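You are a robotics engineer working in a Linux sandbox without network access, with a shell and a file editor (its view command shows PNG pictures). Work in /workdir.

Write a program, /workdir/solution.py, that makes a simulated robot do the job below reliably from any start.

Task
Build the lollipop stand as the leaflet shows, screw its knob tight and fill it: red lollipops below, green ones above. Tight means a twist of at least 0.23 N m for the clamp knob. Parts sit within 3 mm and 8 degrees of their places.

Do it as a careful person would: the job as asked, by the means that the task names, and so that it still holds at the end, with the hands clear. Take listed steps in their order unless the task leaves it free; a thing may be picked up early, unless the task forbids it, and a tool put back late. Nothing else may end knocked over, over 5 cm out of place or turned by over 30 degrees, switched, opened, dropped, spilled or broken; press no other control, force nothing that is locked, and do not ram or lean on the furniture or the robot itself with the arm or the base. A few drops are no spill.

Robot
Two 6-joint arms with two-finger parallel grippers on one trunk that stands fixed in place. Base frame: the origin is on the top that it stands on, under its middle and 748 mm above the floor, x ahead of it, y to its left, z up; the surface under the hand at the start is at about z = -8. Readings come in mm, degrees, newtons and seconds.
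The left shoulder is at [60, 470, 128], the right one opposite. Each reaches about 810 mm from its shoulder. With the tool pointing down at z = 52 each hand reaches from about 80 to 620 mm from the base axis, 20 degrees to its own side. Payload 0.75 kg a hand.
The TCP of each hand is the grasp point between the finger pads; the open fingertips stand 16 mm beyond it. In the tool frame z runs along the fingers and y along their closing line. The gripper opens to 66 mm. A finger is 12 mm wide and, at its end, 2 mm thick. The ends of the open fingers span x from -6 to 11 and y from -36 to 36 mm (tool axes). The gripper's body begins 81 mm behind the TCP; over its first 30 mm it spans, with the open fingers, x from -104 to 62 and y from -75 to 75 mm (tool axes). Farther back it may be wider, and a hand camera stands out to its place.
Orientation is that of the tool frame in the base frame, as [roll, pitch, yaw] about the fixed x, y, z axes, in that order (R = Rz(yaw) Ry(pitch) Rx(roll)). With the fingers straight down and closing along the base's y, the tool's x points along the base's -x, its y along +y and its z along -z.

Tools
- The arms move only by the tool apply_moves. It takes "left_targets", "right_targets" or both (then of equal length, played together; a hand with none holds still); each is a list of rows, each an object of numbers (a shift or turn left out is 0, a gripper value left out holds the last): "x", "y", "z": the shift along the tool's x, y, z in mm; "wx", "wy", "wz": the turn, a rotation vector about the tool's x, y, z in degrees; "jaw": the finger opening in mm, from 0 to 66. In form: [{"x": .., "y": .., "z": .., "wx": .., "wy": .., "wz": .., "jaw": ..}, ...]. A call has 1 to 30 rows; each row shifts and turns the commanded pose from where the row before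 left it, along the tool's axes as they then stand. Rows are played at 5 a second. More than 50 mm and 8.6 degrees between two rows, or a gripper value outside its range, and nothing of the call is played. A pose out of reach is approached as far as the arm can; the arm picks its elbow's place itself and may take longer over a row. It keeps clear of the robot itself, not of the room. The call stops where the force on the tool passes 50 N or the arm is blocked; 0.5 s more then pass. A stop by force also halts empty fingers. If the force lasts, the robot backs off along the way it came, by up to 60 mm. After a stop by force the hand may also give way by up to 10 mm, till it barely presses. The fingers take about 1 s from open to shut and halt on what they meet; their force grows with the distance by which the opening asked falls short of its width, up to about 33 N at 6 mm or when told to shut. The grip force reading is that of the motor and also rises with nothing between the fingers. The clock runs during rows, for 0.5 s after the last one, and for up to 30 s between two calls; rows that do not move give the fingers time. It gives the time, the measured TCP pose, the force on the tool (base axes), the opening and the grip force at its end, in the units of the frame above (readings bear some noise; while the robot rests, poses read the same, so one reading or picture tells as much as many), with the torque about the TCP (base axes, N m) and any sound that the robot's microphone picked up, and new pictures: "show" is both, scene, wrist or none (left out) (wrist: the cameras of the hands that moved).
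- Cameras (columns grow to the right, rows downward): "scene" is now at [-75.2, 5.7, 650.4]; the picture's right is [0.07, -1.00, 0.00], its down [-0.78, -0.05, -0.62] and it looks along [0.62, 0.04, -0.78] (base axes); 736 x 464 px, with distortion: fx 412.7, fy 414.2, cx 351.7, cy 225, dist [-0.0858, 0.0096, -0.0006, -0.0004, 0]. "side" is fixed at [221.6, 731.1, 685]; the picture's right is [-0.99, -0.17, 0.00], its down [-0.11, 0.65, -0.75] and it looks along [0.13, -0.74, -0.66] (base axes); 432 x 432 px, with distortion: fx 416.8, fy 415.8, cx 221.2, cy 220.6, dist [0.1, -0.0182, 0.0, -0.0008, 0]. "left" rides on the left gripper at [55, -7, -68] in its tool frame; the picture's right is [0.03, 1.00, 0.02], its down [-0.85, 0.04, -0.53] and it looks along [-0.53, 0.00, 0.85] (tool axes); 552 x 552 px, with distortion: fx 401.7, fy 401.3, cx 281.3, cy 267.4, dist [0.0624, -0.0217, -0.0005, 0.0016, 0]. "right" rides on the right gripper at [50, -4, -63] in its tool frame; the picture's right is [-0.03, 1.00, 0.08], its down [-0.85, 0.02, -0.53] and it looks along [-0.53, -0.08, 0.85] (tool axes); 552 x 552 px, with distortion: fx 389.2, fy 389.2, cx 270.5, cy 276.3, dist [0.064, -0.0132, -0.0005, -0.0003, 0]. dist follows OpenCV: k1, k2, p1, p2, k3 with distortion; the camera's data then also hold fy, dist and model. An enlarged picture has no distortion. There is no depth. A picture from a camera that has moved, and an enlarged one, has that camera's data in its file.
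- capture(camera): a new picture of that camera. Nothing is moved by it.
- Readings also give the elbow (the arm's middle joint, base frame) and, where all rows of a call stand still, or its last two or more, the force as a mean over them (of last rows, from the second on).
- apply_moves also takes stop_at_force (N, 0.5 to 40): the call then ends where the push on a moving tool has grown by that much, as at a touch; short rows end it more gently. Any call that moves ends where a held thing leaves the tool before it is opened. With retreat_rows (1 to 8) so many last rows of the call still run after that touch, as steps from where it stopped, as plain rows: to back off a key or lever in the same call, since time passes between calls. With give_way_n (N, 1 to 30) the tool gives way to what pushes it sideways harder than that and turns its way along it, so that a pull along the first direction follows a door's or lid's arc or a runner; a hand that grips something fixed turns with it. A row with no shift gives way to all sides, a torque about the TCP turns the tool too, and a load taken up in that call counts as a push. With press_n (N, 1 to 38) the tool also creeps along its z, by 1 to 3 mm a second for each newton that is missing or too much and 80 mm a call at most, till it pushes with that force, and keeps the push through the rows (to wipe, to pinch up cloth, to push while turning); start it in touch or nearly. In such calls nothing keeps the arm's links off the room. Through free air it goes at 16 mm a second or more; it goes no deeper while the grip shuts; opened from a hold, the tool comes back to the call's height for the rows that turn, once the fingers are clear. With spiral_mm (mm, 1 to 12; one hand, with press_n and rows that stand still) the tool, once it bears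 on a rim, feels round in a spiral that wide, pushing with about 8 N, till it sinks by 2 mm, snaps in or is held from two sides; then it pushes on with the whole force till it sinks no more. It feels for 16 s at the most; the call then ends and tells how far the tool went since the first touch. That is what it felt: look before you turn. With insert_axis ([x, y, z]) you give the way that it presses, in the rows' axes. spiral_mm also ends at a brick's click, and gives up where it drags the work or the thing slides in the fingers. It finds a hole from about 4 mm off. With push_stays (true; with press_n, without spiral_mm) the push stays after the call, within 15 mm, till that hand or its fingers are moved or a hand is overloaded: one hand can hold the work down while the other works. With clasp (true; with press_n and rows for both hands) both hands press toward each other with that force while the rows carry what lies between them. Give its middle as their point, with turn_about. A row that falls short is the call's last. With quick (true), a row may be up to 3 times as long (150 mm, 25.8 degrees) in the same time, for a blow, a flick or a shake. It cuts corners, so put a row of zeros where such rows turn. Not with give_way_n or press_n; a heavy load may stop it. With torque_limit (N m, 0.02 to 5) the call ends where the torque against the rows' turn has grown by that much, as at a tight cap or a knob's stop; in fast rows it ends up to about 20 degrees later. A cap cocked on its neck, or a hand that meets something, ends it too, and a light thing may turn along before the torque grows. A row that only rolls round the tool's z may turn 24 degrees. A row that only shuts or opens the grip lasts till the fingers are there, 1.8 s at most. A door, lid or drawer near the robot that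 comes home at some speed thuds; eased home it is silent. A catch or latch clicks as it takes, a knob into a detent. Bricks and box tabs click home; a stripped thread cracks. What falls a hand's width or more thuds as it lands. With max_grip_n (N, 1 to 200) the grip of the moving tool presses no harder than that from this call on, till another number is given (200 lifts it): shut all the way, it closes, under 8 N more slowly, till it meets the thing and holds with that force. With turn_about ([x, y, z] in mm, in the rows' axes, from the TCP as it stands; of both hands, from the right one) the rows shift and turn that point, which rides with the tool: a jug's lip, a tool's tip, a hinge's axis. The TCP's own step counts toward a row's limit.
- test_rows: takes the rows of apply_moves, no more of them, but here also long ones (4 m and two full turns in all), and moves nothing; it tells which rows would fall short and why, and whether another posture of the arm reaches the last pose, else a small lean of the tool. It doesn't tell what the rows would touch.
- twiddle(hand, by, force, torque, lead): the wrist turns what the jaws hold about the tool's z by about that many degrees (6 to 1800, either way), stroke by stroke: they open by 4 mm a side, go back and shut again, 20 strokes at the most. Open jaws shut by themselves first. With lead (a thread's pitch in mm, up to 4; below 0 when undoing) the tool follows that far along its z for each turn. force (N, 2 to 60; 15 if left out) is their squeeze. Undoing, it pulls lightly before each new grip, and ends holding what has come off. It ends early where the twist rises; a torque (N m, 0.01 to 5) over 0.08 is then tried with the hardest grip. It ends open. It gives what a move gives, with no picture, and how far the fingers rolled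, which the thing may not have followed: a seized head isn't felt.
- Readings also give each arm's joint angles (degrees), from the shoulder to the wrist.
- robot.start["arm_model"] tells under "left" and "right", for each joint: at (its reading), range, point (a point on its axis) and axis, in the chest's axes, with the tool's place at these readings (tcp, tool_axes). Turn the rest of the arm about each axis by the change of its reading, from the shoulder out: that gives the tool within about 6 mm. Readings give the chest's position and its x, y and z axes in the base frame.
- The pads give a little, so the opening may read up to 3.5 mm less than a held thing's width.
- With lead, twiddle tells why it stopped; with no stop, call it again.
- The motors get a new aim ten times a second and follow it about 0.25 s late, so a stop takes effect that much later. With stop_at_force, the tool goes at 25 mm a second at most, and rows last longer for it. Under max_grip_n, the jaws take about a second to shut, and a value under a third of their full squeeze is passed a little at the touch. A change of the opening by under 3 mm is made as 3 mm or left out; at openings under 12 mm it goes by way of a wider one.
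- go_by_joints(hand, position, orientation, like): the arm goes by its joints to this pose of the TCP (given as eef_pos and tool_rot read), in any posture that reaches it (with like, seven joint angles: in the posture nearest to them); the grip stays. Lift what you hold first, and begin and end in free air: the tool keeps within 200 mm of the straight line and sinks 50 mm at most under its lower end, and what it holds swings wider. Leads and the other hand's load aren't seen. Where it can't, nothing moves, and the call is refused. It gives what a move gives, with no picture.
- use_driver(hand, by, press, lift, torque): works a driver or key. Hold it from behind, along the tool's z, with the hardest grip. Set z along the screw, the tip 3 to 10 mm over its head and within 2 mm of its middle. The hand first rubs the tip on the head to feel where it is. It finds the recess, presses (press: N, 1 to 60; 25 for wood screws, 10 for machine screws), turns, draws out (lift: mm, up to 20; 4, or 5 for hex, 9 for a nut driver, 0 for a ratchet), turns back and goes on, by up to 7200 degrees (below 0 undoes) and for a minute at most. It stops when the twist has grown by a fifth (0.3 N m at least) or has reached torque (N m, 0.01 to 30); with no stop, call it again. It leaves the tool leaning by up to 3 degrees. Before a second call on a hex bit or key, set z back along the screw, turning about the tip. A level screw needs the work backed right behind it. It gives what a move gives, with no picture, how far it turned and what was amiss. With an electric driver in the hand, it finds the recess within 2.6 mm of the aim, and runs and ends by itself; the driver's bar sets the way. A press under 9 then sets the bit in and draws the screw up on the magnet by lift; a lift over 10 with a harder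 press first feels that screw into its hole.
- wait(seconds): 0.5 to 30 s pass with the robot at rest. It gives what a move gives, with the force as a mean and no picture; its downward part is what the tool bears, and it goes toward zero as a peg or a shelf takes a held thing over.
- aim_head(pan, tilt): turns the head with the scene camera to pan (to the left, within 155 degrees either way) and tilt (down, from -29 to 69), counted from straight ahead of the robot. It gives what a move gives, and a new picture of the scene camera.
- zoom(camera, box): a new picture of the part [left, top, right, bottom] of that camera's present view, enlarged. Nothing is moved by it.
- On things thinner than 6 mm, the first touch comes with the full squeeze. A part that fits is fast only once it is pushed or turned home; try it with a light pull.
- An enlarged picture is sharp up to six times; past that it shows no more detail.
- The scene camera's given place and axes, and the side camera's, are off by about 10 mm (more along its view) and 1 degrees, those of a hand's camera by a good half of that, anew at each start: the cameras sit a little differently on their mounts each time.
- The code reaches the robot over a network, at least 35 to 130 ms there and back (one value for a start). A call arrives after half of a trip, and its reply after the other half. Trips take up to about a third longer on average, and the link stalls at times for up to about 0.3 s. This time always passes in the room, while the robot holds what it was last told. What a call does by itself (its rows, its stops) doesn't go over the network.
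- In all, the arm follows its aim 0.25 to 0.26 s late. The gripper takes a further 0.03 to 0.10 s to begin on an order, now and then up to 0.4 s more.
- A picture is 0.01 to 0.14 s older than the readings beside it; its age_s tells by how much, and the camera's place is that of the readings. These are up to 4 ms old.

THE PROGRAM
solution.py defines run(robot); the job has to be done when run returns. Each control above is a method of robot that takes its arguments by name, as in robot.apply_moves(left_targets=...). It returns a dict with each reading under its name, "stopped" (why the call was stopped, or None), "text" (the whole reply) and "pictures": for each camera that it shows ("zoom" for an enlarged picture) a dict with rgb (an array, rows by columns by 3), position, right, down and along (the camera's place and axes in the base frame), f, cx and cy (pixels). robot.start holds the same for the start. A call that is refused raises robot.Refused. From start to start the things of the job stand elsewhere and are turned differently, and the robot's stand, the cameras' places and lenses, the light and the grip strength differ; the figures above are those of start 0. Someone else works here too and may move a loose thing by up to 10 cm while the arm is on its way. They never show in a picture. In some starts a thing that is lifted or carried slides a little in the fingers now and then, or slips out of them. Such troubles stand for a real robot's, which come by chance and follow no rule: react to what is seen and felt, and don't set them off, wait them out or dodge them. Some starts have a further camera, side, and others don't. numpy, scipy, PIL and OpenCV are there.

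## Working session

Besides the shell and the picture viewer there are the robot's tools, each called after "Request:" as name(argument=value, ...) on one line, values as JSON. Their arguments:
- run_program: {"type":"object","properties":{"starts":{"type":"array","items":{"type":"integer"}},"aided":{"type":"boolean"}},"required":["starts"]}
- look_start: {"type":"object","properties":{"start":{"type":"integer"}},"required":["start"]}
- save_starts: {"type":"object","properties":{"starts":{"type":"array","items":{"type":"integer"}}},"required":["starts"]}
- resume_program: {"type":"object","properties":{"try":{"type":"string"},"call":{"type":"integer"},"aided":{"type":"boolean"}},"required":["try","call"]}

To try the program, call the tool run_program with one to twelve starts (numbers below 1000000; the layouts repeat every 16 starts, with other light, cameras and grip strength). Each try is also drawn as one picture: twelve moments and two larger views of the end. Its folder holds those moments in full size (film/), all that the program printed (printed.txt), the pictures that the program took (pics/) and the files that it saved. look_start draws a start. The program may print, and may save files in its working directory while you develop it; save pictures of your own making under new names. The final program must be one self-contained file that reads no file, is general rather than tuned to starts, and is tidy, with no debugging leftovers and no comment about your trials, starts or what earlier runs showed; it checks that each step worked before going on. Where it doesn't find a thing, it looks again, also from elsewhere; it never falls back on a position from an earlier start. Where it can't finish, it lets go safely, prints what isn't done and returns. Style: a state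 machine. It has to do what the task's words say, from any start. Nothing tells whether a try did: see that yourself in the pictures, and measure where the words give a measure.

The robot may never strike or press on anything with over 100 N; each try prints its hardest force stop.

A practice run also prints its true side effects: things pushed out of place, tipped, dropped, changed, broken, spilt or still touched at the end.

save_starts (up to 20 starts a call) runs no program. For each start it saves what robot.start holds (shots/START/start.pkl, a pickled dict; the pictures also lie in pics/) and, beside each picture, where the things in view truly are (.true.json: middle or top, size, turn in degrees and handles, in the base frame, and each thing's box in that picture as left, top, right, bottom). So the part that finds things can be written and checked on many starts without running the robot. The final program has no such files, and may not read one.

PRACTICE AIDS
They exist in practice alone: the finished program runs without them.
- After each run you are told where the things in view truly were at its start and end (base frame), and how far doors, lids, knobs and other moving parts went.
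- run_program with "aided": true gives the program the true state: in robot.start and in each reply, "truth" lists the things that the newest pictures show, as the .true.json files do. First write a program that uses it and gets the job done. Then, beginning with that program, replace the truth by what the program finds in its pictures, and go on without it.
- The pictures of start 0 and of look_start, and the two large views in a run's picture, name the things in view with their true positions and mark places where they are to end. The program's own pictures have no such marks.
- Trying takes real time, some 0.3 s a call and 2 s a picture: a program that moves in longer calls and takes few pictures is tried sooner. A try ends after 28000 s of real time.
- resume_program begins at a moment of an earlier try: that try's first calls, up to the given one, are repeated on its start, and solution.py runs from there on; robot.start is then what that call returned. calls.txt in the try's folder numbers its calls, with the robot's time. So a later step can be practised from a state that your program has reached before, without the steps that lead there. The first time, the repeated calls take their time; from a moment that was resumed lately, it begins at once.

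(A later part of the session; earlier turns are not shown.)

View /workdir/dev/m.png

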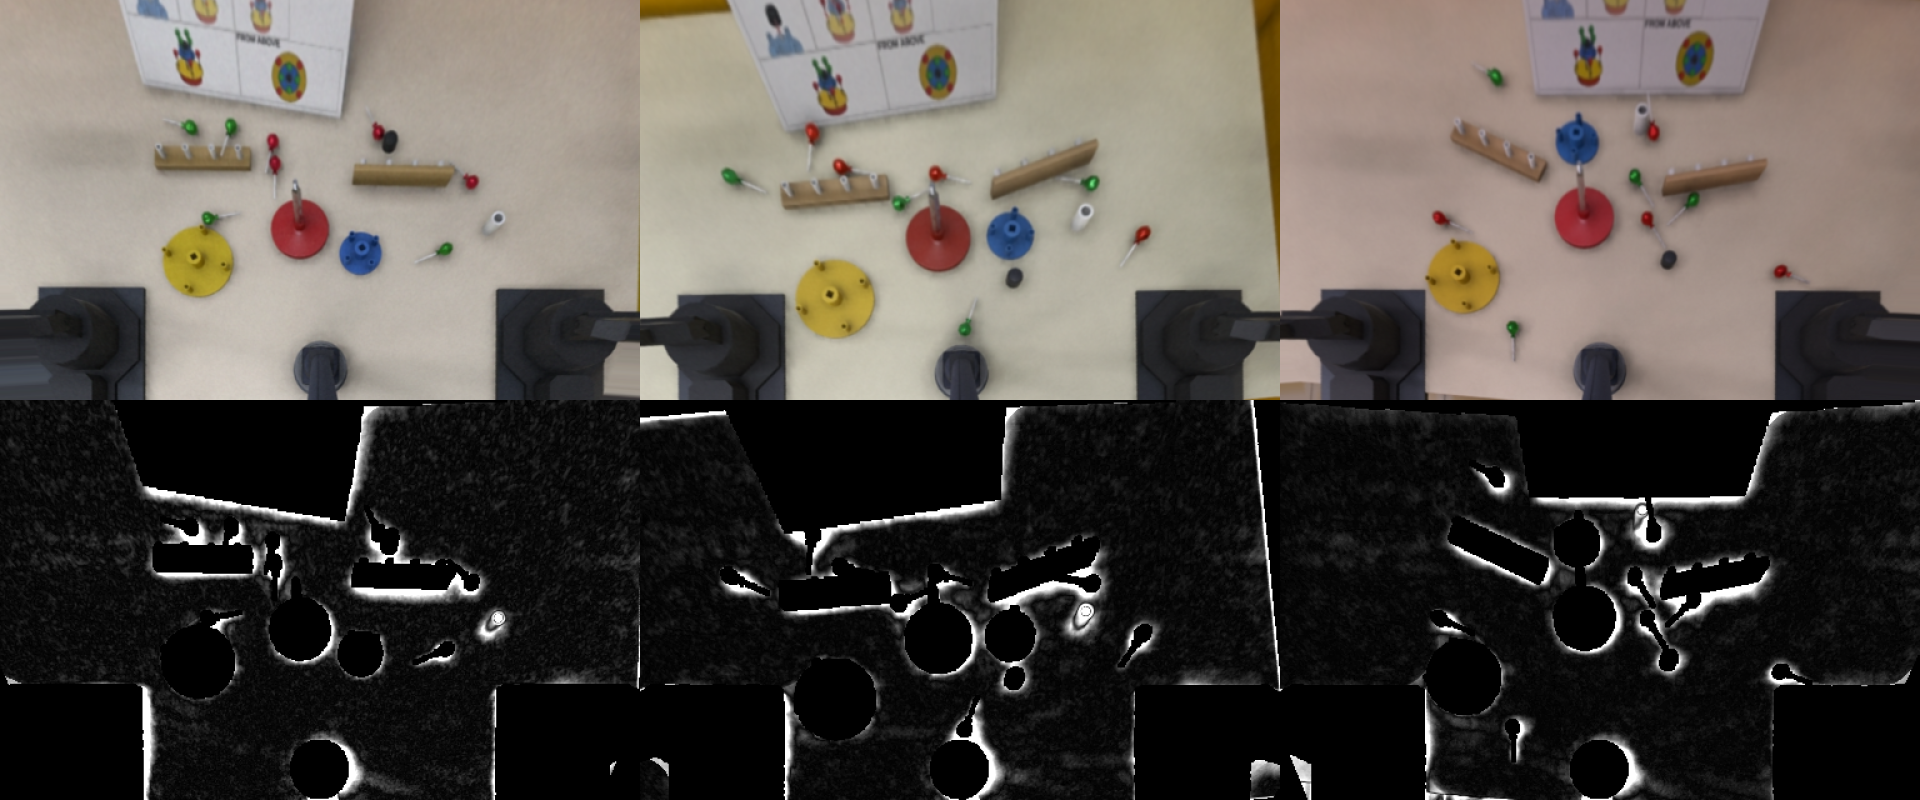

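```bash
cd /workdir/dev; wc -l src/*; cat src/00_head.py src/10_geometry.py src/20_shapes.py
```

```text
   28 src/00_head.py
  174 src/10_geometry.py
   88 src/20_shapes.py
  189 src/30_arm.py
  120 src/40_pictures.py
  116 src/45_fit.py
  130 src/50_rig.py
  133 src/60_calibration.py
  222 src/70_survey.py
 1200 total
"""Builds the lollipop stand, screws its knob tight and fills it with lollipops.

The robot first calibrates its joints and cameras on the lollipop heads.  It then keeps a
model of the table, in which every thing is a few convex solids.  The same solids are fitted
to the pictures, tell what hides what, and keep the arms clear.  The class Job at the end of
the file is the state machine.  Lengths are in mm, angles in radians, poses 4 x 4 matrices.
"""
import functools
import itertools
import math
from collections import Counter, namedtuple

import cv2
import numpy as np
from numpy.linalg import inv, norm
from scipy.optimize import nnls
from scipy.spatial import ConvexHull
from scipy.spatial.transform import Rotation

DEG = math.pi / 180
X, Y, Z = np.eye(3)
RANDOM = np.random.default_rng(0)


class Setback(Exception):
    """A step did not work."""


# ---------------------------------------------------------------------------- geometry

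def unit(vectors):
    return vectors / (norm(vectors, axis=-1, keepdims=True) + 1e-12)


def angle(a, b):
    return np.arccos(np.clip((unit(a) * unit(b)).sum(-1), -1, 1))


def shift(vector):
    pose = np.eye(4)
    pose[:3, 3] = vector
    return pose


def turn(vector):
    pose = np.eye(4)
    pose[:3, :3] = cv2.Rodrigues(np.array(vector, float))[0]
    return pose


def turn_of(pose):
    return Rotation.from_matrix(pose[:3, :3]).as_rotvec()


def put(pose, points):
    return points @ pose[:3, :3].T + pose[:3, 3]


def nudged(pose, step):
    """The pose shifted by step[:3] and turned on the spot by step[3:6], in the base's axes."""
    return shift(pose[:3, 3] + step[:3]) @ turn(step[3:6]) @ shift(-pose[:3, 3]) @ pose


def pointing(place, axis):
    """A pose at the place with its z along the axis and its y level."""
    return shift(place) @ turn(Z * math.atan2(axis[1], axis[0])) @ turn(Y * angle(axis, Z))


def best_step(score, spread, rounds=7, count=300):
    """Cross-entropy search round zero.  score(steps, blur) is sharp when blur reaches 0."""
    mean, root = np.zeros(len(spread)), np.eye(len(spread))
    for blur in np.linspace(1, 0, rounds):
        steps = mean + RANDOM.normal(size=(count, len(spread))) @ root.T
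        steps[0] = mean
        best = steps[np.argsort(-score(steps * spread, blur))[:count // 12]]
        mean = best.mean(0)
        root = np.linalg.cholesky(np.cov(best.T) + 0.15 * root @ root.T)
    return mean * spread


class Solid:
    """A convex piece.  One with a colour is looked for in pictures; margin is kept free."""

    def __init__(self, corners, colour=None, margin=0.0):
        hull = ConvexHull(corners)
        self.corners, self.colour, self.margin = hull.points[hull.vertices], colour, margin
        self.faces = np.unique(hull.equations.round(5), axis=0)
        self.middle = self.corners.mean(0)
        self.radius = norm(self.corners - self.middle, axis=1).max()
        marks = []
        for face, side in itertools.product(range(len(hull.simplices) if colour else 0), range(3)):
            other = hull.neighbors[face, side]
            normals = hull.equations[[face, other], :3]
            if other > face and normals[0] @ normals[1] < 0.99999:
                a, b = hull.points[np.delete(hull.simplices[face], side)]
                count = math.ceil(norm(b - a) / max(3, self.radius / 15))
                marks += [[a + (b - a) * (k + 0.5) / count, (b - a) / count, *normals]
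                          for k in range(count)]
        self.marks = np.array(marks)

    def outline(self, eye):
        """Points on the edges that show from the eye, with outward normals across the view."""
        points, runs, one, other = self.marks.transpose(1, 0, 2)
        sight = unit(eye - points)
        facing = [(sight * normals).sum(1) > 0 for normals in (one, other)]
        sharp = (one * other).sum(1) < 0.5
        normals = np.cross(runs, sight)
        keep = (facing[0] != facing[1]) | (facing[0] & sharp)
        keep &= norm(normals, axis=1) > 0.25 * norm(runs, axis=1)
        normals *= np.sign((normals * (points - self.middle)).sum(1, keepdims=True))
        return points[keep], unit(normals[keep]), (facing[0] != facing[1])[keep]

    def hides(self, eye, points, slack):
        """Which of the points lie behind or in the solid, grown by the slack."""
        height = self.faces[:, :3] @ eye + self.faces[:, 3] - slack
        rate = (points - eye) @ self.faces[:, :3].T + 1e-12
        meets = -height / rate
        enters = np.where(rate < 0, meets, 0).max(1, initial=0)
        return enters < np.where(rate > 0, meets, 1).min(1, initial=1)


def box(x, y, z, colour=None, margin=0.0):
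    return Solid(list(itertools.product(x, y, z)), colour, margin)


def lathe(profile, sides, colour=None, at=(0, 0), margin=0.0):
    """A solid of revolution from (radius, height) pairs; four sides make it square."""
    angles = (np.arange(sides) + 0.5) * 2 * math.pi / sides
    return Solid([(at[0] + r * math.cos(a), at[1] + r * math.sin(a), z)
                  for r, z in profile for a in angles], colour, margin)


class Body:
    """Solids that move as one, at a pose and enlarged by a scale."""

    def __init__(self, kind, pose, scale=1.0):
        self.kind, self.pose, self.scale, self.solids = kind, pose, scale, SHAPES[kind]

    @property
    def place(self):
        return self.pose[:3, 3]

    @property
    def axis(self):
        return self.pose[:3, 2]

    def at(self, pose):
        return Body(self.kind, pose, self.scale)

    def outward(self, points):
        return put(self.pose, np.asarray(points) * self.scale)

    def inward(self, points):
        return (points - self.place) @ self.pose[:3, :3] / self.scale


class Crowd:
    """Bodies frozen where they are, for tests of distance and of sight."""

    def __init__(self, bodies):
        self.pieces = [(body, solid) for body in bodies for solid in body.solids
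                       if solid.colour != "hole"]
        self.corners = [body.outward(solid.corners) for body, solid in self.pieces]
        self.margins = np.array([solid.margin for _, solid in self.pieces])
        self.low = np.array([corners.min(0) for corners in self.corners]).reshape(-1, 3)
        self.high = np.array([corners.max(0) for corners in self.corners]).reshape(-1, 3)

    def gap(self, other, enough):
        """The least distance to the other crowd less the margins, up to enough."""
        margins = self.margins[:, None] + other.margins
        apart = np.maximum(self.low[:, None] - other.high, other.low - self.high[:, None])
        bounds = norm(np.maximum(apart, 0), axis=2) - margins
        for i, j in zip(*np.nonzero(bounds < enough)):
            if bounds[i, j] < enough:
                enough = min(enough, distance(self.corners[i], other.corners[j]) - margins[i, j])
                if enough < -3:
                    break
        return enough

    def hides(self, eye, points, slack=-0.3):
        """Which of the points the eye cannot see."""
        hidden = np.zeros(len(points), bool)
        if not len(points):
            return hidden
        aim = points.mean(0) - eye
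        middles = (self.low + self.high) / 2 - eye
        off = norm(middles - np.clip(middles @ aim / (aim @ aim), 0, 1)[:, None] * aim, axis=1)
        reach = norm(points - eye - aim, axis=1).max() + norm(self.high - self.low, axis=1) / 2
        for i in np.nonzero(off < reach + slack)[0]:
            body, solid = self.pieces[i]
            hidden |= solid.hides(body.inward(eye), body.inward(points), slack)
        return hidden


def distance(one, other):
    """The distance between the convex hulls of two sets of corners."""
    system = np.zeros((5, len(one) + len(other)))
    system[:3] = np.vstack([one - one[0], one[0] - other]).T
    system[3, :len(one)] = system[4, len(one):] = 1e4
    return nnls(system, np.array([0, 0, 0, 1e4, 1e4]), maxiter=1000)[1]


# ------------------------------------------------------------------------------ shapes

HEAD = 12.0             # radius of a lollipop's head
STICK = 69.5            # from the middle of the head to the end of the stick
DISC = 4.3              # thickness of a tier's disc
HUB = 26.8              # height of a tier's hub, and of the knob
SOCKET = 25.5           # height of a socket's mouth over the tier's underside
COLLAR = 38.6           # height of the foot's collar, on which the large tier rests
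SLEEVE = 40.6           # height of the sleeve
POST = 148.0            # height of the foot with its post and stud
SOCKETS = {"large tier": [63.4 * unit(x * X + y * Y) for x in (-1, 1) for y in (-1, 1)],
           "small tier": [35.4 * way for way in (X, Y, -X, -Y)]}


def hole(radius, height, sides, at=(0, 0)):
    """The dark mouth of a hole, which shows in pictures but takes up no room."""
    return lathe([(radius, height - 0.05), (radius, height + 0.05)], sides, "hole", at)


def tier_shape(kind, radius, colour):
    solids = [lathe([(radius, 0), (radius, DISC)], 48, colour),
              lathe([(15.1, DISC), (15.1, HUB)], 24, colour), hole(8.5, HUB, 4), hole(8.5, 0, 4)]
    for place in SOCKETS[kind]:
        solids += [lathe([(6.2, DISC), (6.2, SOCKET)], 14, colour, place),
                   hole(4.3, SOCKET, 10, place)]
    return solids


def lollipop_shape(colour):
    return [lathe([(4.7, 11.4), (10, 7), (HEAD, 0), (10.5, -6.2), (2.3, -15)], 14, colour),
            lathe([(2.3, -15), (5.4, -21)], 8, colour),
            lathe([(1.7, -STICK), (1.7, -21)], 10, "white")]


def head_shape(colour):
    arc = np.arange(12, 180, 26) * DEG
    return [lathe(1.02 * HEAD * np.c_[np.sin(arc), np.cos(arc)], 14, colour)]


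def finger_shape(side):
    def section(z, xs, ys):
        return [(x, side * y, z) for x in xs for y in ys]
    knuckle = section(-25, (-23, 16), (2.5, 22))
    return [Solid(section(17, (-4.5, 6.5), (0, 2)) + knuckle, margin=0.8),
            Solid(knuckle + section(-50, (-31, 26), (4, 29)) + section(-72, (-25, 20), (6, 29)),
                  margin=1.5)]


SHAPES = {
    "foot": [lathe([(61.5, 0), (61.5, 9.5), (12.8, 21.5)], 48, "red"),
             lathe([(12.8, 21.5), (12.8, COLLAR)], 20, "red"),
             lathe([(8.1, COLLAR), (8.1, 126), (4.6, 130.5)], 4, "metal"),
             lathe([(3.7, 130.5), (3.7, POST - 1)], 10, "metal")],
    "large tier": tier_shape("large tier", 75.0, "yellow"),
    "small tier": tier_shape("small tier", 45.0, "blue"),
    "sleeve": [lathe([(13.5, 0), (13.5, SLEEVE)], 24, "white"),
               hole(8.8, 0, 16), hole(8.8, SLEEVE, 16)],
    "knob": [lathe([(14.8, 0), (14.8, 21.7), (11.8, HUB)], 24, "black"), hole(4.2, 0, 10)],
    "red": lollipop_shape("red"),
    "green": lollipop_shape("green"),
    "red head": head_shape("red"),
    "green head": head_shape("green"),
    "holder": [box((-101, 101), (-21, 21), (0, 13), "wood")]
    + [lathe([(6.6, 13), (6.6, 35.7)], 12, "white", (x, 0)) for x in (-81, -27, 27, 81)],
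    "leaflet": [Solid([(x, y, z) for y in (-210, 210) for x, z in ((0, 0), (96, 265), (193, 0))],
                      "white", margin=2)],
    "table": [box((-300, 1000), (-900, 900), (-50, 0))],
    "headroom": [box((-300, 1000), (-900, 900), (0, 190)), box((450, 1000), (-900, 900), (0, 350))],
    "room": [lathe([(56, -10), (56, 20)], 16),
             Solid([(x - z / 5, y, z) for x in (-32, 32) for y in (-32, 32) for z in (0, 600)], margin=5),
             box((-200, -60), (-60, 60), (640, 760), margin=50),
             box((790, 900), (-900, 900), (0, 900)), box((-300, 900), (680, 900), (0, 900)),
             box((-300, 900), (-900, -680), (0, 900))],
    "mount": [box((-200, 105), (-105, 105), (-128, -108)),
              lathe([(75, -128), (75, -50), (55, 20)], 12, margin=3)],
    "upper arm": [box((-25, 25), (-50, 50), (0, 320), margin=10),
                  box((0, 85), (-50, 50), (275, 325), margin=10)],
    "forearm": [box((-28, 28), (-50, 50), (-25, 200), margin=10),
                lathe([(45, 200), (45, 320)], 8, margin=10)],
    "hand": [box((-35, 27), (-77, 77), (-100, -69), margin=3),
             box((-42, 35), (-35, 35), (-225, -100), margin=5),
             box((-118, -40), (-25, 38), (-140, -92), margin=4)],
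    "camera": [box((-14, 14), (-14, 14), (-28, 0), margin=3)],
    "left finger": finger_shape(1),
    "right finger": finger_shape(-1),
}
```

```bash
cd /workdir/dev; cat src/30_arm.py src/40_pictures.py
```

```text
# -------------------------------------------------------------------------------- arms

UPPER_ARM = np.array([59.55, 0, 300])
FOREARM, HAND = 300.0, 199.7
LOWEST = np.array([-120, -95, 20, -170, 14, -170]) * DEG
HIGHEST = np.array([120, 66, 170, 170, 122, 170]) * DEG
PARKED = np.array([0, -25, 90, 0, 100, 0]) * DEG
SAG = np.array([0, 0.13, 0.12, 0.5, 0.2, 0.9]) * DEG            # for each N m of weight
FRICTION = np.array([0.14, 0.53, 0.43, 0.16, 0.17, 0.13]) * DEG  # a joint trails by this much
FAST, SLOW, GENTLE = 36.0, 9.0, 3.0                             # mm a row


class Arm:
    """One arm.  Its joint angles and poses are the true ones, as far as calibration knows."""

    def __init__(self, robot, side):
        self.robot, self.side = robot, side
        self.shoulder = shift([60, 470 if side == "left" else -470, 127.9])
        self.signs = np.array([-1, 1, 1, -1, 1, -1]) if side == "left" else np.ones(6)
        self.error = np.zeros(6)        # true joint angles less those read
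        self.trim = np.zeros(6)         # what the motors have lately fallen short by
        self.command = None             # the pose the motors aim at, where that is known
        self.load = self.hold = None    # the body in the fingers, and its pose in the tool frame
        self.note(robot.start)
        self.lens = Picture(robot.start["pictures"][side])
        self.camera = inv(self.tool) @ self.lens.pose

    def note(self, reply):
        pose = shift(reply[self.side + "_eef_pos"])
        pose[:3, :3] = Rotation.from_euler("xyz", reply[self.side + "_tool_rot"], True).as_matrix()
        self.read = np.delete(reply[self.side + "_joint angles"], 2) * self.signs * DEG
        finer = self.solve(pose)
        if finer is not None and abs(finer - self.read).max() < DEG:
            self.read = finer
        self.opening = reply[self.side + "_grip_width"]
        self.reply = reply

    @property
    def joints(self):
        return self.read + self.error

    @property
    def tool(self):
        return self.tool_at(self.joints)

    def frames(self, joints):
        """The pose of the link behind each joint."""
        frames, pose = [], self.shoulder
        steps = (0, 0, UPPER_ARM, FOREARM * Z, 0, 0)
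        for step, axis, value in zip(steps, (Z, Y, Y, Z, Y, Z), joints):
            link = turn(axis * value)
            link[:3, 3] = step
            pose = pose @ link
            frames.append(pose)
        return frames

    def tool_at(self, joints):
        return self.frames(joints)[5] @ shift(HAND * Z)

    def solve(self, pose):
        pose = inv(self.shoulder) @ pose
        wrist = pose[:3, 3] - HAND * pose[:3, 2]
        upper, crook = norm(UPPER_ARM), math.atan2(UPPER_ARM[0], UPPER_ARM[2])
        cosine = (wrist @ wrist - upper ** 2 - FOREARM ** 2) / (2 * upper * FOREARM)
        if abs(cosine) > 1:
            return None
        waist, bend = math.atan2(wrist[1], wrist[0]), math.acos(cosine)
        lean = (math.atan2(math.hypot(wrist[0], wrist[1]), wrist[2])
                - math.atan2(FOREARM * math.sin(bend), upper + FOREARM * cosine))
        rest = turn(-Y * (lean + bend)) @ turn(-Z * waist) @ pose
        return np.array([waist, lean - crook, bend + crook, math.atan2(rest[1, 2], rest[0, 2]),
                         math.atan2(math.hypot(rest[0, 2], rest[1, 2]), rest[2, 2]),
                         math.atan2(rest[2, 1], -rest[2, 0])])

    def leeway(self, joints):
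        """How far the nearest joint limit is."""
        return min((joints - self.error - LOWEST).min(), (HIGHEST - joints + self.error).min())

    def reach(self, pose, leeway=0.0):
        """The joint angles for a tool pose, or None."""
        joints = self.solve(pose)
        return None if joints is None or self.leeway(joints) < leeway else joints

    def bodies(self, joints=None, opening=None):
        """The hand, its fingers and camera, the forearm and the upper arm."""
        frames = self.frames(self.joints if joints is None else joints)
        tool = frames[5] @ shift(HAND * Z)
        half = Y * (self.opening if opening is None else opening) / 2
        return [Body("left finger", tool @ shift(half)), Body("right finger", tool @ shift(-half)),
                Body("hand", tool), Body("camera", tool @ self.camera),
                Body("forearm", frames[2]), Body("upper arm", frames[1])]

    def carried(self, joints=None):
        """The load as a list of bodies."""
        tool = self.tool if joints is None else self.tool_at(joints)
        return [self.load.at(tool @ self.hold)] if self.load else []

    def weight(self, joints):
        """The torque of the arm's own weight at each joint, in N m."""
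        frames = self.frames(joints)
        masses = ((1, 0.79, (22, 0, 207)), (2, 0.32, (0, 0, 106)), (3, 0.41, (0, 0, -49)),
                  (4, 0.115, (0, 0, 47)), (5, 0.84, (-17, 0, 102)))
        torques = []
        for joint, (frame, axis) in enumerate(zip(frames, (2, 1, 1, 2, 1, 2))):
            lever = sum(mass * (put(frames[link], np.array(middle)) - frame[:3, 3])
                        for link, mass, middle in masses if link >= joint)
            torques.append(9.81e-3 * (frame[1, axis] * lever[0] - frame[0, axis] * lever[1]))
        return np.array(torques)

    def play(self, rows, **options):
        """Plays rows.  After a stop it is no longer known where the motors aim."""
        for first in range(0, len(rows), 30):
            targets = {self.side + "_targets": rows[first:first + 30]}
            self.note(self.robot.apply_moves(**targets, **options))
            if self.reply["stopped"]:
                self.command = None
                raise Setback(f"the {self.side} arm stopped: {self.reply['stopped']}")

    def anchor(self):
        """In free air: makes the motors aim at a known pose, where the arm is."""
        pose = self.tool_at(self.read)
        turns = Rotation.from_matrix(pose[:3, :3]).as_euler("xyz", True)
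        self.note(self.robot.go_by_joints(
            hand=self.side, position=pose[:3, 3].tolist(), orientation=turns.tolist(),
            like=np.insert(self.read * self.signs / DEG, 2, 0).tolist()))
        self.command, self.trim = pose, np.zeros(6)

    def follow(self, path, speed, **options):
        """Goes through the joint angles, leading each joint by its sag and its friction."""
        dense = np.vstack([np.linspace(a, b, math.ceil(abs(b - a).max() / (3 * DEG)), False)
                           for a, b in zip(path, path[1:])] + [path[-1]])
        poses = [self.tool_at(joints) for joints in dense]
        lengths = [max(norm(b[:3, 3] - a[:3, 3]), 230 * norm(b[:3, :3] - a[:3, :3]), 250 * swing)
                   for a, b, swing in zip(poses, poses[1:], abs(np.diff(dense, axis=0)).max(1))]
        lengths = np.cumsum([0] + lengths)
        count = math.ceil(lengths[-1] / speed) + 2
        strides = np.cumsum([min(k + 1, count - k, 3) for k in range(count)])
        stations = np.array([np.interp(strides / strides[-1] * lengths[-1], lengths, column)
                             for column in dense.T]).T
        ways = np.clip(np.diff(stations, axis=0, prepend=dense[:1]) / (0.01 * DEG), -1, 1)
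        known = self.command is not None
        aim = self.command if known else self.tool_at(self.aim(self.joints, 0))
        rows = []
        for joints, way in zip(stations, ways):
            goal = self.tool_at(self.aim(joints, way))
            rows += rows_between(aim, goal)
            aim = goal
        self.play(rows + [{"x": 0}], **options)
        self.command = aim if known else None

    def aim(self, joints, way):
        return joints - self.error + self.trim - SAG * self.weight(joints) + FRICTION * way

    def line(self, start, goal, leeway=-3 * DEG):
        """Joint angles along the straight way between two tool poses, or None."""
        step = np.r_[goal[:3, 3] - start[:3, 3], turn_of(goal @ inv(start))]
        count = math.ceil(max(norm(step[:3]) / 8, norm(step[3:]) / (4 * DEG), 1))
        path = [self.reach(nudged(start, step * k / count), leeway) for k in range(count + 1)]
        if any(joints is None for joints in path) or abs(np.diff(path, axis=0)).max() > 25 * DEG:
            return None
        return path

    def slide(self, goal, speed=SLOW, **options):
        """Goes straight to a tool pose."""
        path = self.line(self.tool, goal)
        if path is None:
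            raise Setback(f"the {self.side} arm cannot go straight there")
        self.follow(path, speed, **options)
        return path[-1]

    def settle(self, goal, speed=SLOW):
        """Goes straight to a tool pose in free air, and learns what it falls short by."""
        wanted = self.slide(goal, speed)
        self.trim = np.clip(self.trim + 0.7 * (wanted - self.joints), -1.5 * DEG, 1.5 * DEG)

    def grip(self, opening, **options):
        self.play([{"jaw": float(np.clip(opening, 0, 66))}], **options)


def rows_between(start, goal):
    """The fewest rows that lead from one commanded pose to the next."""
    step = np.r_[goal[:3, 3] - start[:3, 3], turn_of(goal @ inv(start))]
    count = math.ceil(max(norm(step[:3]) / 48, norm(step[3:]) / (8.4 * DEG), 1))
    poses = [nudged(start, step * k / count) for k in range(count + 1)]
    moves = [inv(a) @ b for a, b in zip(poses, poses[1:])]
    return [dict(zip(("x", "y", "z", "wx", "wy", "wz"),
                     np.r_[move[:3, 3], turn_of(move) / DEG].tolist())) for move in moves]


# ---------------------------------------------------------------------------- pictures

# hue and its tolerance in degrees, least and most saturation
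COLOURS = {"red": (-2, 22, 0.5, 1), "green": (120, 45, 0.42, 1), "blue": (215, 30, 0.45, 1),
           "yellow": (48, 15, 0.6, 1), "wood": (31, 18, 0.2, 0.7), "white": (0, 180, 0, 0.35),
           "metal": (0, 180, 0, 0.6)}


def is_colour(rgb, colour):
    """Which pixels of an image have the colour."""
    hue, tolerance, least, most = COLOURS[colour]
    hsv = cv2.cvtColor(rgb.astype(np.float32) + 3, cv2.COLOR_RGB2HSV)
    return ((abs((hsv[..., 0] - hue + 180) % 360 - 180) <= tolerance)
            & (hsv[..., 1] >= least) & (hsv[..., 1] <= most))


class Picture:
    """An image with its camera's lens and pose."""

    def __init__(self, data, pose=None, screens=(), arm=None):
        self.rgb = cv2.GaussianBlur(np.ascontiguousarray(data["rgb"]), (0, 0), 0.7)
        self.size = np.array(self.rgb.shape[1::-1])
        self.focal = np.array([data["f"], data.get("fy", data["f"])])
        self.centre = np.array([data["cx"], data["cy"]]) - 0.5
        self.bend = np.array(data.get("dist", np.zeros(5)), float)
        self.screens = Crowd(screens)   # the robot's bodies as they stood in the view
        if pose is None:
            pose = shift(data["position"])
            axes = np.array([data["right"], data["down"], data["along"]]).T
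            pose[:3, :3] = Rotation.from_matrix(axes).as_matrix()
        self.pose, self.arm = pose, arm

    @property
    def eye(self):
        return self.pose[:3, 3]

    def distorted(self, flat):
        x, y = flat[..., :1], flat[..., 1:]
        k1, k2, p1, p2, k3 = self.bend
        r = np.minimum(x * x + y * y, 3)
        return (flat * (1 + r * (k1 + r * (k2 + r * k3)) + 2 * (p1 * y + p2 * x))
                + r * np.array([p2, p1]))

    def pixels(self, points, pose=None):
        local = put(inv(self.pose if pose is None else pose), points)
        flat = np.clip(local[..., :2] / np.maximum(local[..., 2:], 1e-3), -4, 4)
        return self.distorted(flat) * self.focal + self.centre

    def bearings(self, pixels):
        """Unit vectors through the pixels, in the camera's axes."""
        bent = (np.asarray(pixels, float) - self.centre) / self.focal
        flat = bent.copy()
        for _ in range(12):
            flat += bent - self.distorted(flat)
        return unit(np.concatenate([flat, np.ones_like(flat[..., :1])], -1))

    def on_level(self, bearings, height):
        """Where the bearings meet the level plane at that height."""
        rays = bearings @ self.pose[:3, :3].T
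        return self.eye + rays * (height - self.eye[2]) / np.minimum(rays[..., 2:], -1e-3)

    def covers(self, points, border=2, pose=None):
        pixels = self.pixels(points, pose)
        return ((pixels >= border) & (pixels <= self.size - 1 - border)).all(-1)

    def shows(self, points, around):
        """Which of the points are in the picture, hidden neither by the robot nor by the crowd."""
        return (self.covers(points) & ~self.screens.hides(self.eye, points, 2)
                & ~around.hides(self.eye, points))

    def colours(self, points):
        """The colours that show at a two-dimensional array of points."""
        return cv2.remap(self.rgb, self.pixels(points).astype(np.float32), None, cv2.INTER_LINEAR,
                         borderMode=cv2.BORDER_REPLICATE).astype(np.float32)


def find_heads(picture, colour, height, tolerance=0.25):
    """Bearings of the round patches that are as large as a lollipop's head at that height."""
    mask = is_colour(picture.rgb, colour).astype(np.uint8)
    found = []
    for contour in cv2.findContours(mask, cv2.RETR_EXTERNAL, cv2.CHAIN_APPROX_NONE)[0]:
        pixels = contour[:, 0]
        rim = picture.bearings(pixels[((pixels > 0) & (pixels < picture.size - 1)).all(1)])
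        while len(rim) >= 14:
            circle = best_circle(picture, rim, height, tolerance)
            if circle is None:
                break
            middle, on_it = circle
            inside = picture.pixels(unit(rim[on_it] * 3 + middle), np.eye(4)).round().astype(int)
            inside = np.clip(inside, 0, picture.size - 1)
            if mask[inside[:, 1], inside[:, 0]].mean() > 0.7:
                found.append(middle)
            rim = rim[~on_it]
    return found


def best_circle(picture, rim, height, tolerance):
    """The middle of the head-sized circle that most of the rim's bearings lie on, and which do."""
    pixel = rim[:, 2].mean() ** 1.5 / picture.focal[0]
    wanted = HEAD / norm(picture.on_level(unit(rim.mean(0)), height) - picture.eye)
    stride = min(len(rim) / 3, 1.6 * wanted / pixel)
    picks = RANDOM.uniform(0, len(rim), 150) + stride * RANDOM.uniform(0.6, 1.2, (3, 150)).cumsum(0)
    a, b, c = rim[picks.astype(int) % len(rim)]
    middles = unit(np.cross(b - a, c - a))
    middles *= np.sign(middles[:, 2:])
    radii = angle(middles, a)
    slack = max(0.7 * pixel, 0.06 * wanted)
    votes = abs(np.arccos(np.clip(middles @ rim.T, -1, 1)) - radii[:, None]) < slack
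    votes[abs((radii + pixel / 2) / wanted - 1) > tolerance] = False
    on_it = votes[votes.sum(1).argmax()]
    for _ in range(3):
        if on_it.sum() < 12:
            return None
        middle = unit(np.linalg.lstsq(rim[on_it], np.ones(on_it.sum()), rcond=None)[0])
        radius = angle(rim[on_it], middle).mean()
        on_it = abs(angle(rim, middle) - radius) < 1.4 * slack
    fits = abs((radius + pixel / 2) / wanted - 1) < tolerance
    return (middle, on_it) if fits and on_it.sum() * pixel > 2.7 * radius else None
```

```bash
cd /workdir/dev; cat src/45_fit.py src/50_rig.py
```

```text
# -------------------------------------------------------------- fitting bodies to pictures

Edges = namedtuple("Edges", "points normals offsets worth pixel")


def edges_near(body, picture, reach, around):
    """For each visible point of the body's outline, the picture's best edges within reach."""
    solids = [solid for solid in body.solids if solid.colour]
    outlines = [solid.outline(body.inward(picture.eye)) for solid in solids]
    points, normals, outer = (np.concatenate(column) for column in zip(*outlines))
    colours = np.repeat([solid.colour for solid in solids], [len(part[0]) for part in outlines])
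    points, normals = body.outward(points), normals @ body.pose[:3, :3].T
    keep = picture.shows(points, around) & ~Crowd([body]).hides(picture.eye, points)
    if keep.sum() < 4:
        return None
    points, normals, outer, colours = points[keep], normals[keep], outer[keep], colours[keep]
    pixel = max(norm(points.mean(0) - picture.eye) / picture.focal[0], 0.25)
    count = math.ceil(2 * reach / pixel) + 5
    offsets = np.arange(-count, count + 1) * pixel / 2
    rgb = picture.colours(points[:, None] + offsets[:, None] * normals[:, None])
    change = np.log(rgb[:, 4:] + 15) - np.log(rgb[:, :-4] + 15)
    strength = norm(change, axis=2)
    peaks = (strength[:, 3:-3] > strength[:, 2:-4]) & (strength[:, 3:-3] >= strength[:, 4:-2])
    worth = peaks * (1 - np.exp(-(strength[:, 3:-3] / 0.16) ** 1.5))
    for colour in set(colours):
        rows = colours == colour
        if colour in ("hole", "black"):
            fitting = (change[rows, 3:-3].sum(2) > 0) | ~outer[rows, None]
        else:
            fitting = is_colour(rgb[rows, :-10], colour)
        worth[rows] *= np.where(fitting, 1, 0.2)
    best = np.argsort(-worth, axis=1)[:, :5]
    return Edges(points, normals, offsets[best + 5], np.take_along_axis(worth, best, 1),
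                 np.full(len(points), pixel))


def fit(body, pictures, around, slide, swing, grow=0.0):
    """The body moved to where its outline lies on the pictures' edges, and the share that does.

    slide and swing are the expected errors along and about the base's axes, in mm and degrees;
    grow is that of the scale.  The crowd around may hide parts of the body."""
    spread = np.r_[slide * np.ones(3), swing * np.ones(3) * DEG, grow]
    size = max(norm(solid.corners, axis=1).max() for solid in body.solids) * body.scale
    gone, share = np.zeros(7), 0.0
    for part in (1, 0.25):
        reach = min(2.2 * part * (spread[:3].max() + spread[3:].max() * size) + 1, 60)
        found = [edges_near(body, picture, reach, around) for picture in pictures]
        if not any(found):
            return body, 0.0
        points, normals, offsets, worth, pixel = map(np.concatenate, zip(*filter(None, found)))
        levers = points - body.place
        slopes = np.c_[normals, np.cross(levers, normals), (levers * normals).sum(1)]
        sharp = (0.45 + 0.6 * pixel)[:, None]

        def support(steps, blur):
            misses = offsets - (steps @ slopes.T)[..., None]
            return worth / (1 + (misses / (sharp + blur * reach / 6)) ** 2) ** 2

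        def score(steps, blur):
            unlikely = (((steps + gone) / (spread + 1e-9)) ** 2).sum(-1)
            return support(steps, blur).max(-1).mean(-1) - 0.002 * unlikely

        step = best_step(score, spread, 6, 150) if part == 1 else np.zeros(7)
        for _ in range(6):
            weights = support(step, 0) / sharp ** 2 / 4
            scaled = slopes * spread
            stiffness = scaled.T @ (scaled * weights.sum(1, keepdims=True)) + np.eye(7)
            pull = scaled.T @ (weights * offsets).sum(1) - gone / (spread + 1e-9)
            step = spread * np.linalg.solve(stiffness, pull)
        share = support(step, 0).max(-1).mean()
        gone = gone + step
        body = Body(body.kind, nudged(body.pose, step), body.scale * (1 + step[6]))
    return body, share


def best_fit(bodies, *arguments):
    return max((fit(body, *arguments) for body in bodies), key=lambda result: result[1])


def stick_support(lollipop, picture, ways, around):
    """For each way from the head, how much the picture looks like a wrapper and a stick there."""
    stations = np.r_[16, 19, np.linspace(25, STICK - 2, 10), STICK + 4] * lollipop.scale
    points = lollipop.place + ways[:, None] * stations[:, None]
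    across = unit(np.cross(ways, lollipop.place - picture.eye))[:, None]
    middle, left, right = (picture.colours(points + side * across) for side in (0, -3.6, 3.6))
    contrast = np.log((middle + 15) / (left + 15)) * np.log((middle + 15) / (right + 15))
    support = np.tanh(np.sqrt(np.maximum(contrast.sum(2), 0)) / 0.2) * is_colour(middle, "white")
    support[:, :2] = is_colour(middle[:, :2], lollipop.kind)
    head = Crowd([Body(lollipop.kind + " head", lollipop.pose, lollipop.scale)])
    points = points.reshape(-1, 3)
    seen = picture.shows(points, around) & ~head.hides(picture.eye, 2 * points - picture.eye, 1)
    return ((support - 0.3) * seen.reshape(support.shape)) @ np.r_[1.5, 1.5, [1] * 10, -1]


def fit_lollipop(guesses, pictures, around, slide, ways):
    """A lollipop's pose from guesses at its head and the ways in which its stick may point."""
    kind, scale = guesses[0].kind, guesses[0].scale
    heads = [Body(kind + " head", guess.pose, scale) for guess in guesses]
    lollipop = Body(kind, best_fit(heads, pictures, around, slide, 0)[0].pose, scale)
    ways = ways(lollipop.place)
    support = sum(stick_support(lollipop, picture, ways, around) for picture in pictures)
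    trials = []
    for _ in range(3):
        way = ways[support.argmax()]
        trials.append(lollipop.at(pointing(lollipop.place, -way)))
        support[angle(ways, way) < 8 * DEG] = -math.inf
    return best_fit(trials, pictures, around, np.minimum(slide, 0.7), 2)


@functools.cache
def all_ways(count=6000):
    """Unit vectors spread evenly over the sphere."""
    heights, turns = np.linspace(-1, 1, count), np.arange(count) * math.pi * (3 - math.sqrt(5))
    return np.c_[np.sqrt(1 - heights ** 2)[:, None] * np.c_[np.cos(turns), np.sin(turns)], heights]


# ------------------------------------------------------------------- the robot as a whole

BERTH = 10.0    # kept free, beyond the margins, on the way through the air


class Rig:
    """Both arms and the cameras, and the bodies that the arms must keep clear of."""

    def __init__(self, robot):
        self.robot = robot
        self.arms = [Arm(robot, "left"), Arm(robot, "right")]
        self.table = Body("table", shift(-6 * Z))
        self.room = [self.table, Body("room", np.eye(4))]
        self.room += [Body("mount", arm.shoulder) for arm in self.arms]
        self.things = []
        self.head = Picture(robot.aim_head(pan=0, tilt=60)["pictures"]["scene"])

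    @property
    def level(self):
        """The height of the table's top."""
        return self.table.place[2]

    def other(self, arm):
        return self.arms[arm is self.arms[0]]

    def obstacles(self, arm, but=()):
        other = self.other(arm)
        things = [thing for thing in self.things if thing not in but]
        return Crowd(self.room + things + other.bodies() + other.carried())

    def clearance(self, arm, joints, obstacles, enough=BERTH):
        """The free room round the arm and its load, toward the room and its own upper arm."""
        *moving, forearm, upper_arm = arm.bodies(joints)
        hand = Crowd(moving + arm.carried(joints))
        enough = hand.gap(Crowd([upper_arm]), hand.gap(obstacles, enough))
        return Crowd([forearm]).gap(obstacles, enough)

    def route(self, arm, goal):
        """Joint angles that lead the arm to the goal clear of everything, or None."""
        obstacles, start = self.obstacles(arm), arm.joints
        ends = [(end, self.clearance(arm, end, obstacles) - 1) for end in (start, goal)]

        def free(a, b):
            stations = np.linspace(a, b, math.ceil(norm(b - a) / (2 * DEG)) + 2)
            for joints in RANDOM.permutation(stations):
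                wanted = min(BERTH, *(room + 0.4 * norm(joints - end) / DEG for end, room in ends))
                if self.clearance(arm, joints, obstacles) < wanted:
                    return False
            return True

        def raised(joints, noise):
            """Joint angles with the hand higher and drawn in toward the shoulder."""
            via = joints + RANDOM.normal(size=6) * noise
            via[1:3] += RANDOM.uniform(0.1, 1) * (PARKED - joints)[1:3] * RANDOM.uniform(0.5, 1, 2)
            via[1] -= RANDOM.uniform(0, 15) * DEG
            return np.clip(via, LOWEST + arm.error, HIGHEST + arm.error)

        if free(start, goal):
            return [start, goal]
        for noise in np.linspace(0, 30 * DEG, 80):
            first, second = raised(start, noise), raised(goal, noise)
            if free(start, first) and free(second, goal):
                if free(first, goal):
                    return [start, first, goal]
                if free(start, second):
                    return [start, second, goal]
                if free(first, second):
                    return [start, first, second, goal]
        return None

    def travel(self, arm, goal):
        if abs(goal - arm.joints).max() < 0.7 * DEG:
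            return
        if arm.command is None:
            arm.anchor()
        path = self.route(arm, goal)
        if path is None:
            raise Setback(f"no free way for the {arm.side} arm")
        arm.trim = np.zeros(6)
        for leg in zip(path, path[1:]):
            arm.follow(leg, FAST)

    def park(self):
        for arm in sorted(self.arms, key=lambda arm: -arm.tool[2, 3]):
            self.travel(arm, PARKED)

    def developed(self, data, arm):
        """A picture just taken by a hand's camera or, with no arm, by the head's."""
        screens = arm.bodies()[:2] if arm else []
        screens += [body for other in self.arms if other is not arm for body in other.bodies()]
        return Picture(data, arm.tool @ arm.camera if arm else self.head.pose, screens, arm)

    def picture(self, arm=None):
        name = arm.side if arm else "scene"
        return self.developed(self.robot.capture(camera=name)["pictures"][name], arm)

    def close_up(self, place, radius, arm=None):
        """A new, enlarged picture of a ball round the place."""
        lens = arm.lens if arm else self.head
        ways = unit(np.array(list(itertools.product((-1, 0, 1), repeat=3))))
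        pixels = lens.pixels(place + radius * ways, arm.tool @ arm.camera if arm else None)
        low = np.clip(pixels.min(0), 0, lens.size - 40).astype(int)
        high = np.clip(pixels.max(0) + 1, low + 40, lens.size).astype(int)
        reply = self.robot.zoom(camera=arm.side if arm else "scene", box=low.tolist() + high.tolist())
        return self.developed(reply["pictures"]["zoom"], arm)

    def viewpoint(self, arm, points, ranges, slopes, merit=lambda eye: 0, count=25):
        """Free joint angles from which the arm's camera sees the points well, with a rating."""
        obstacles, other = self.obstacles(arm), self.other(arm)
        screens = Crowd([thing for thing in self.things if thing.kind != "headroom"]
                        + other.bodies())
        middle, options = points.mean(0), []
        for _ in range(60 * count):
            slope, heading = RANDOM.uniform(*slopes) * DEG, RANDOM.uniform(0, 2 * math.pi)
            sight = put(turn(Z * heading) @ turn(Y * slope), X)
            eye = middle - RANDOM.uniform(*ranges) * sight
            camera = pointing(eye, sight) @ turn(Z * RANDOM.uniform(0, 2 * math.pi))
            camera = camera @ turn(-X * RANDOM.uniform(0, 18) * DEG)
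            joints = arm.reach(camera @ inv(arm.camera), 3 * DEG)
            if joints is None or self.clearance(arm, joints, obstacles, 2 * BERTH) < 2 * BERTH:
                continue
            seen = arm.lens.covers(points, 25, camera) & ~screens.hides(eye, points)
            seen &= ~Crowd(arm.bodies(joints)[:2]).hides(eye, points, 2)
            effort = 0.04 * abs(joints - arm.joints).max()
            options.append((seen.mean() + merit(eye) - effort, joints))
            if len(options) == count:
                break
        return max(options, key=lambda option: option[0], default=(-math.inf, None))
```

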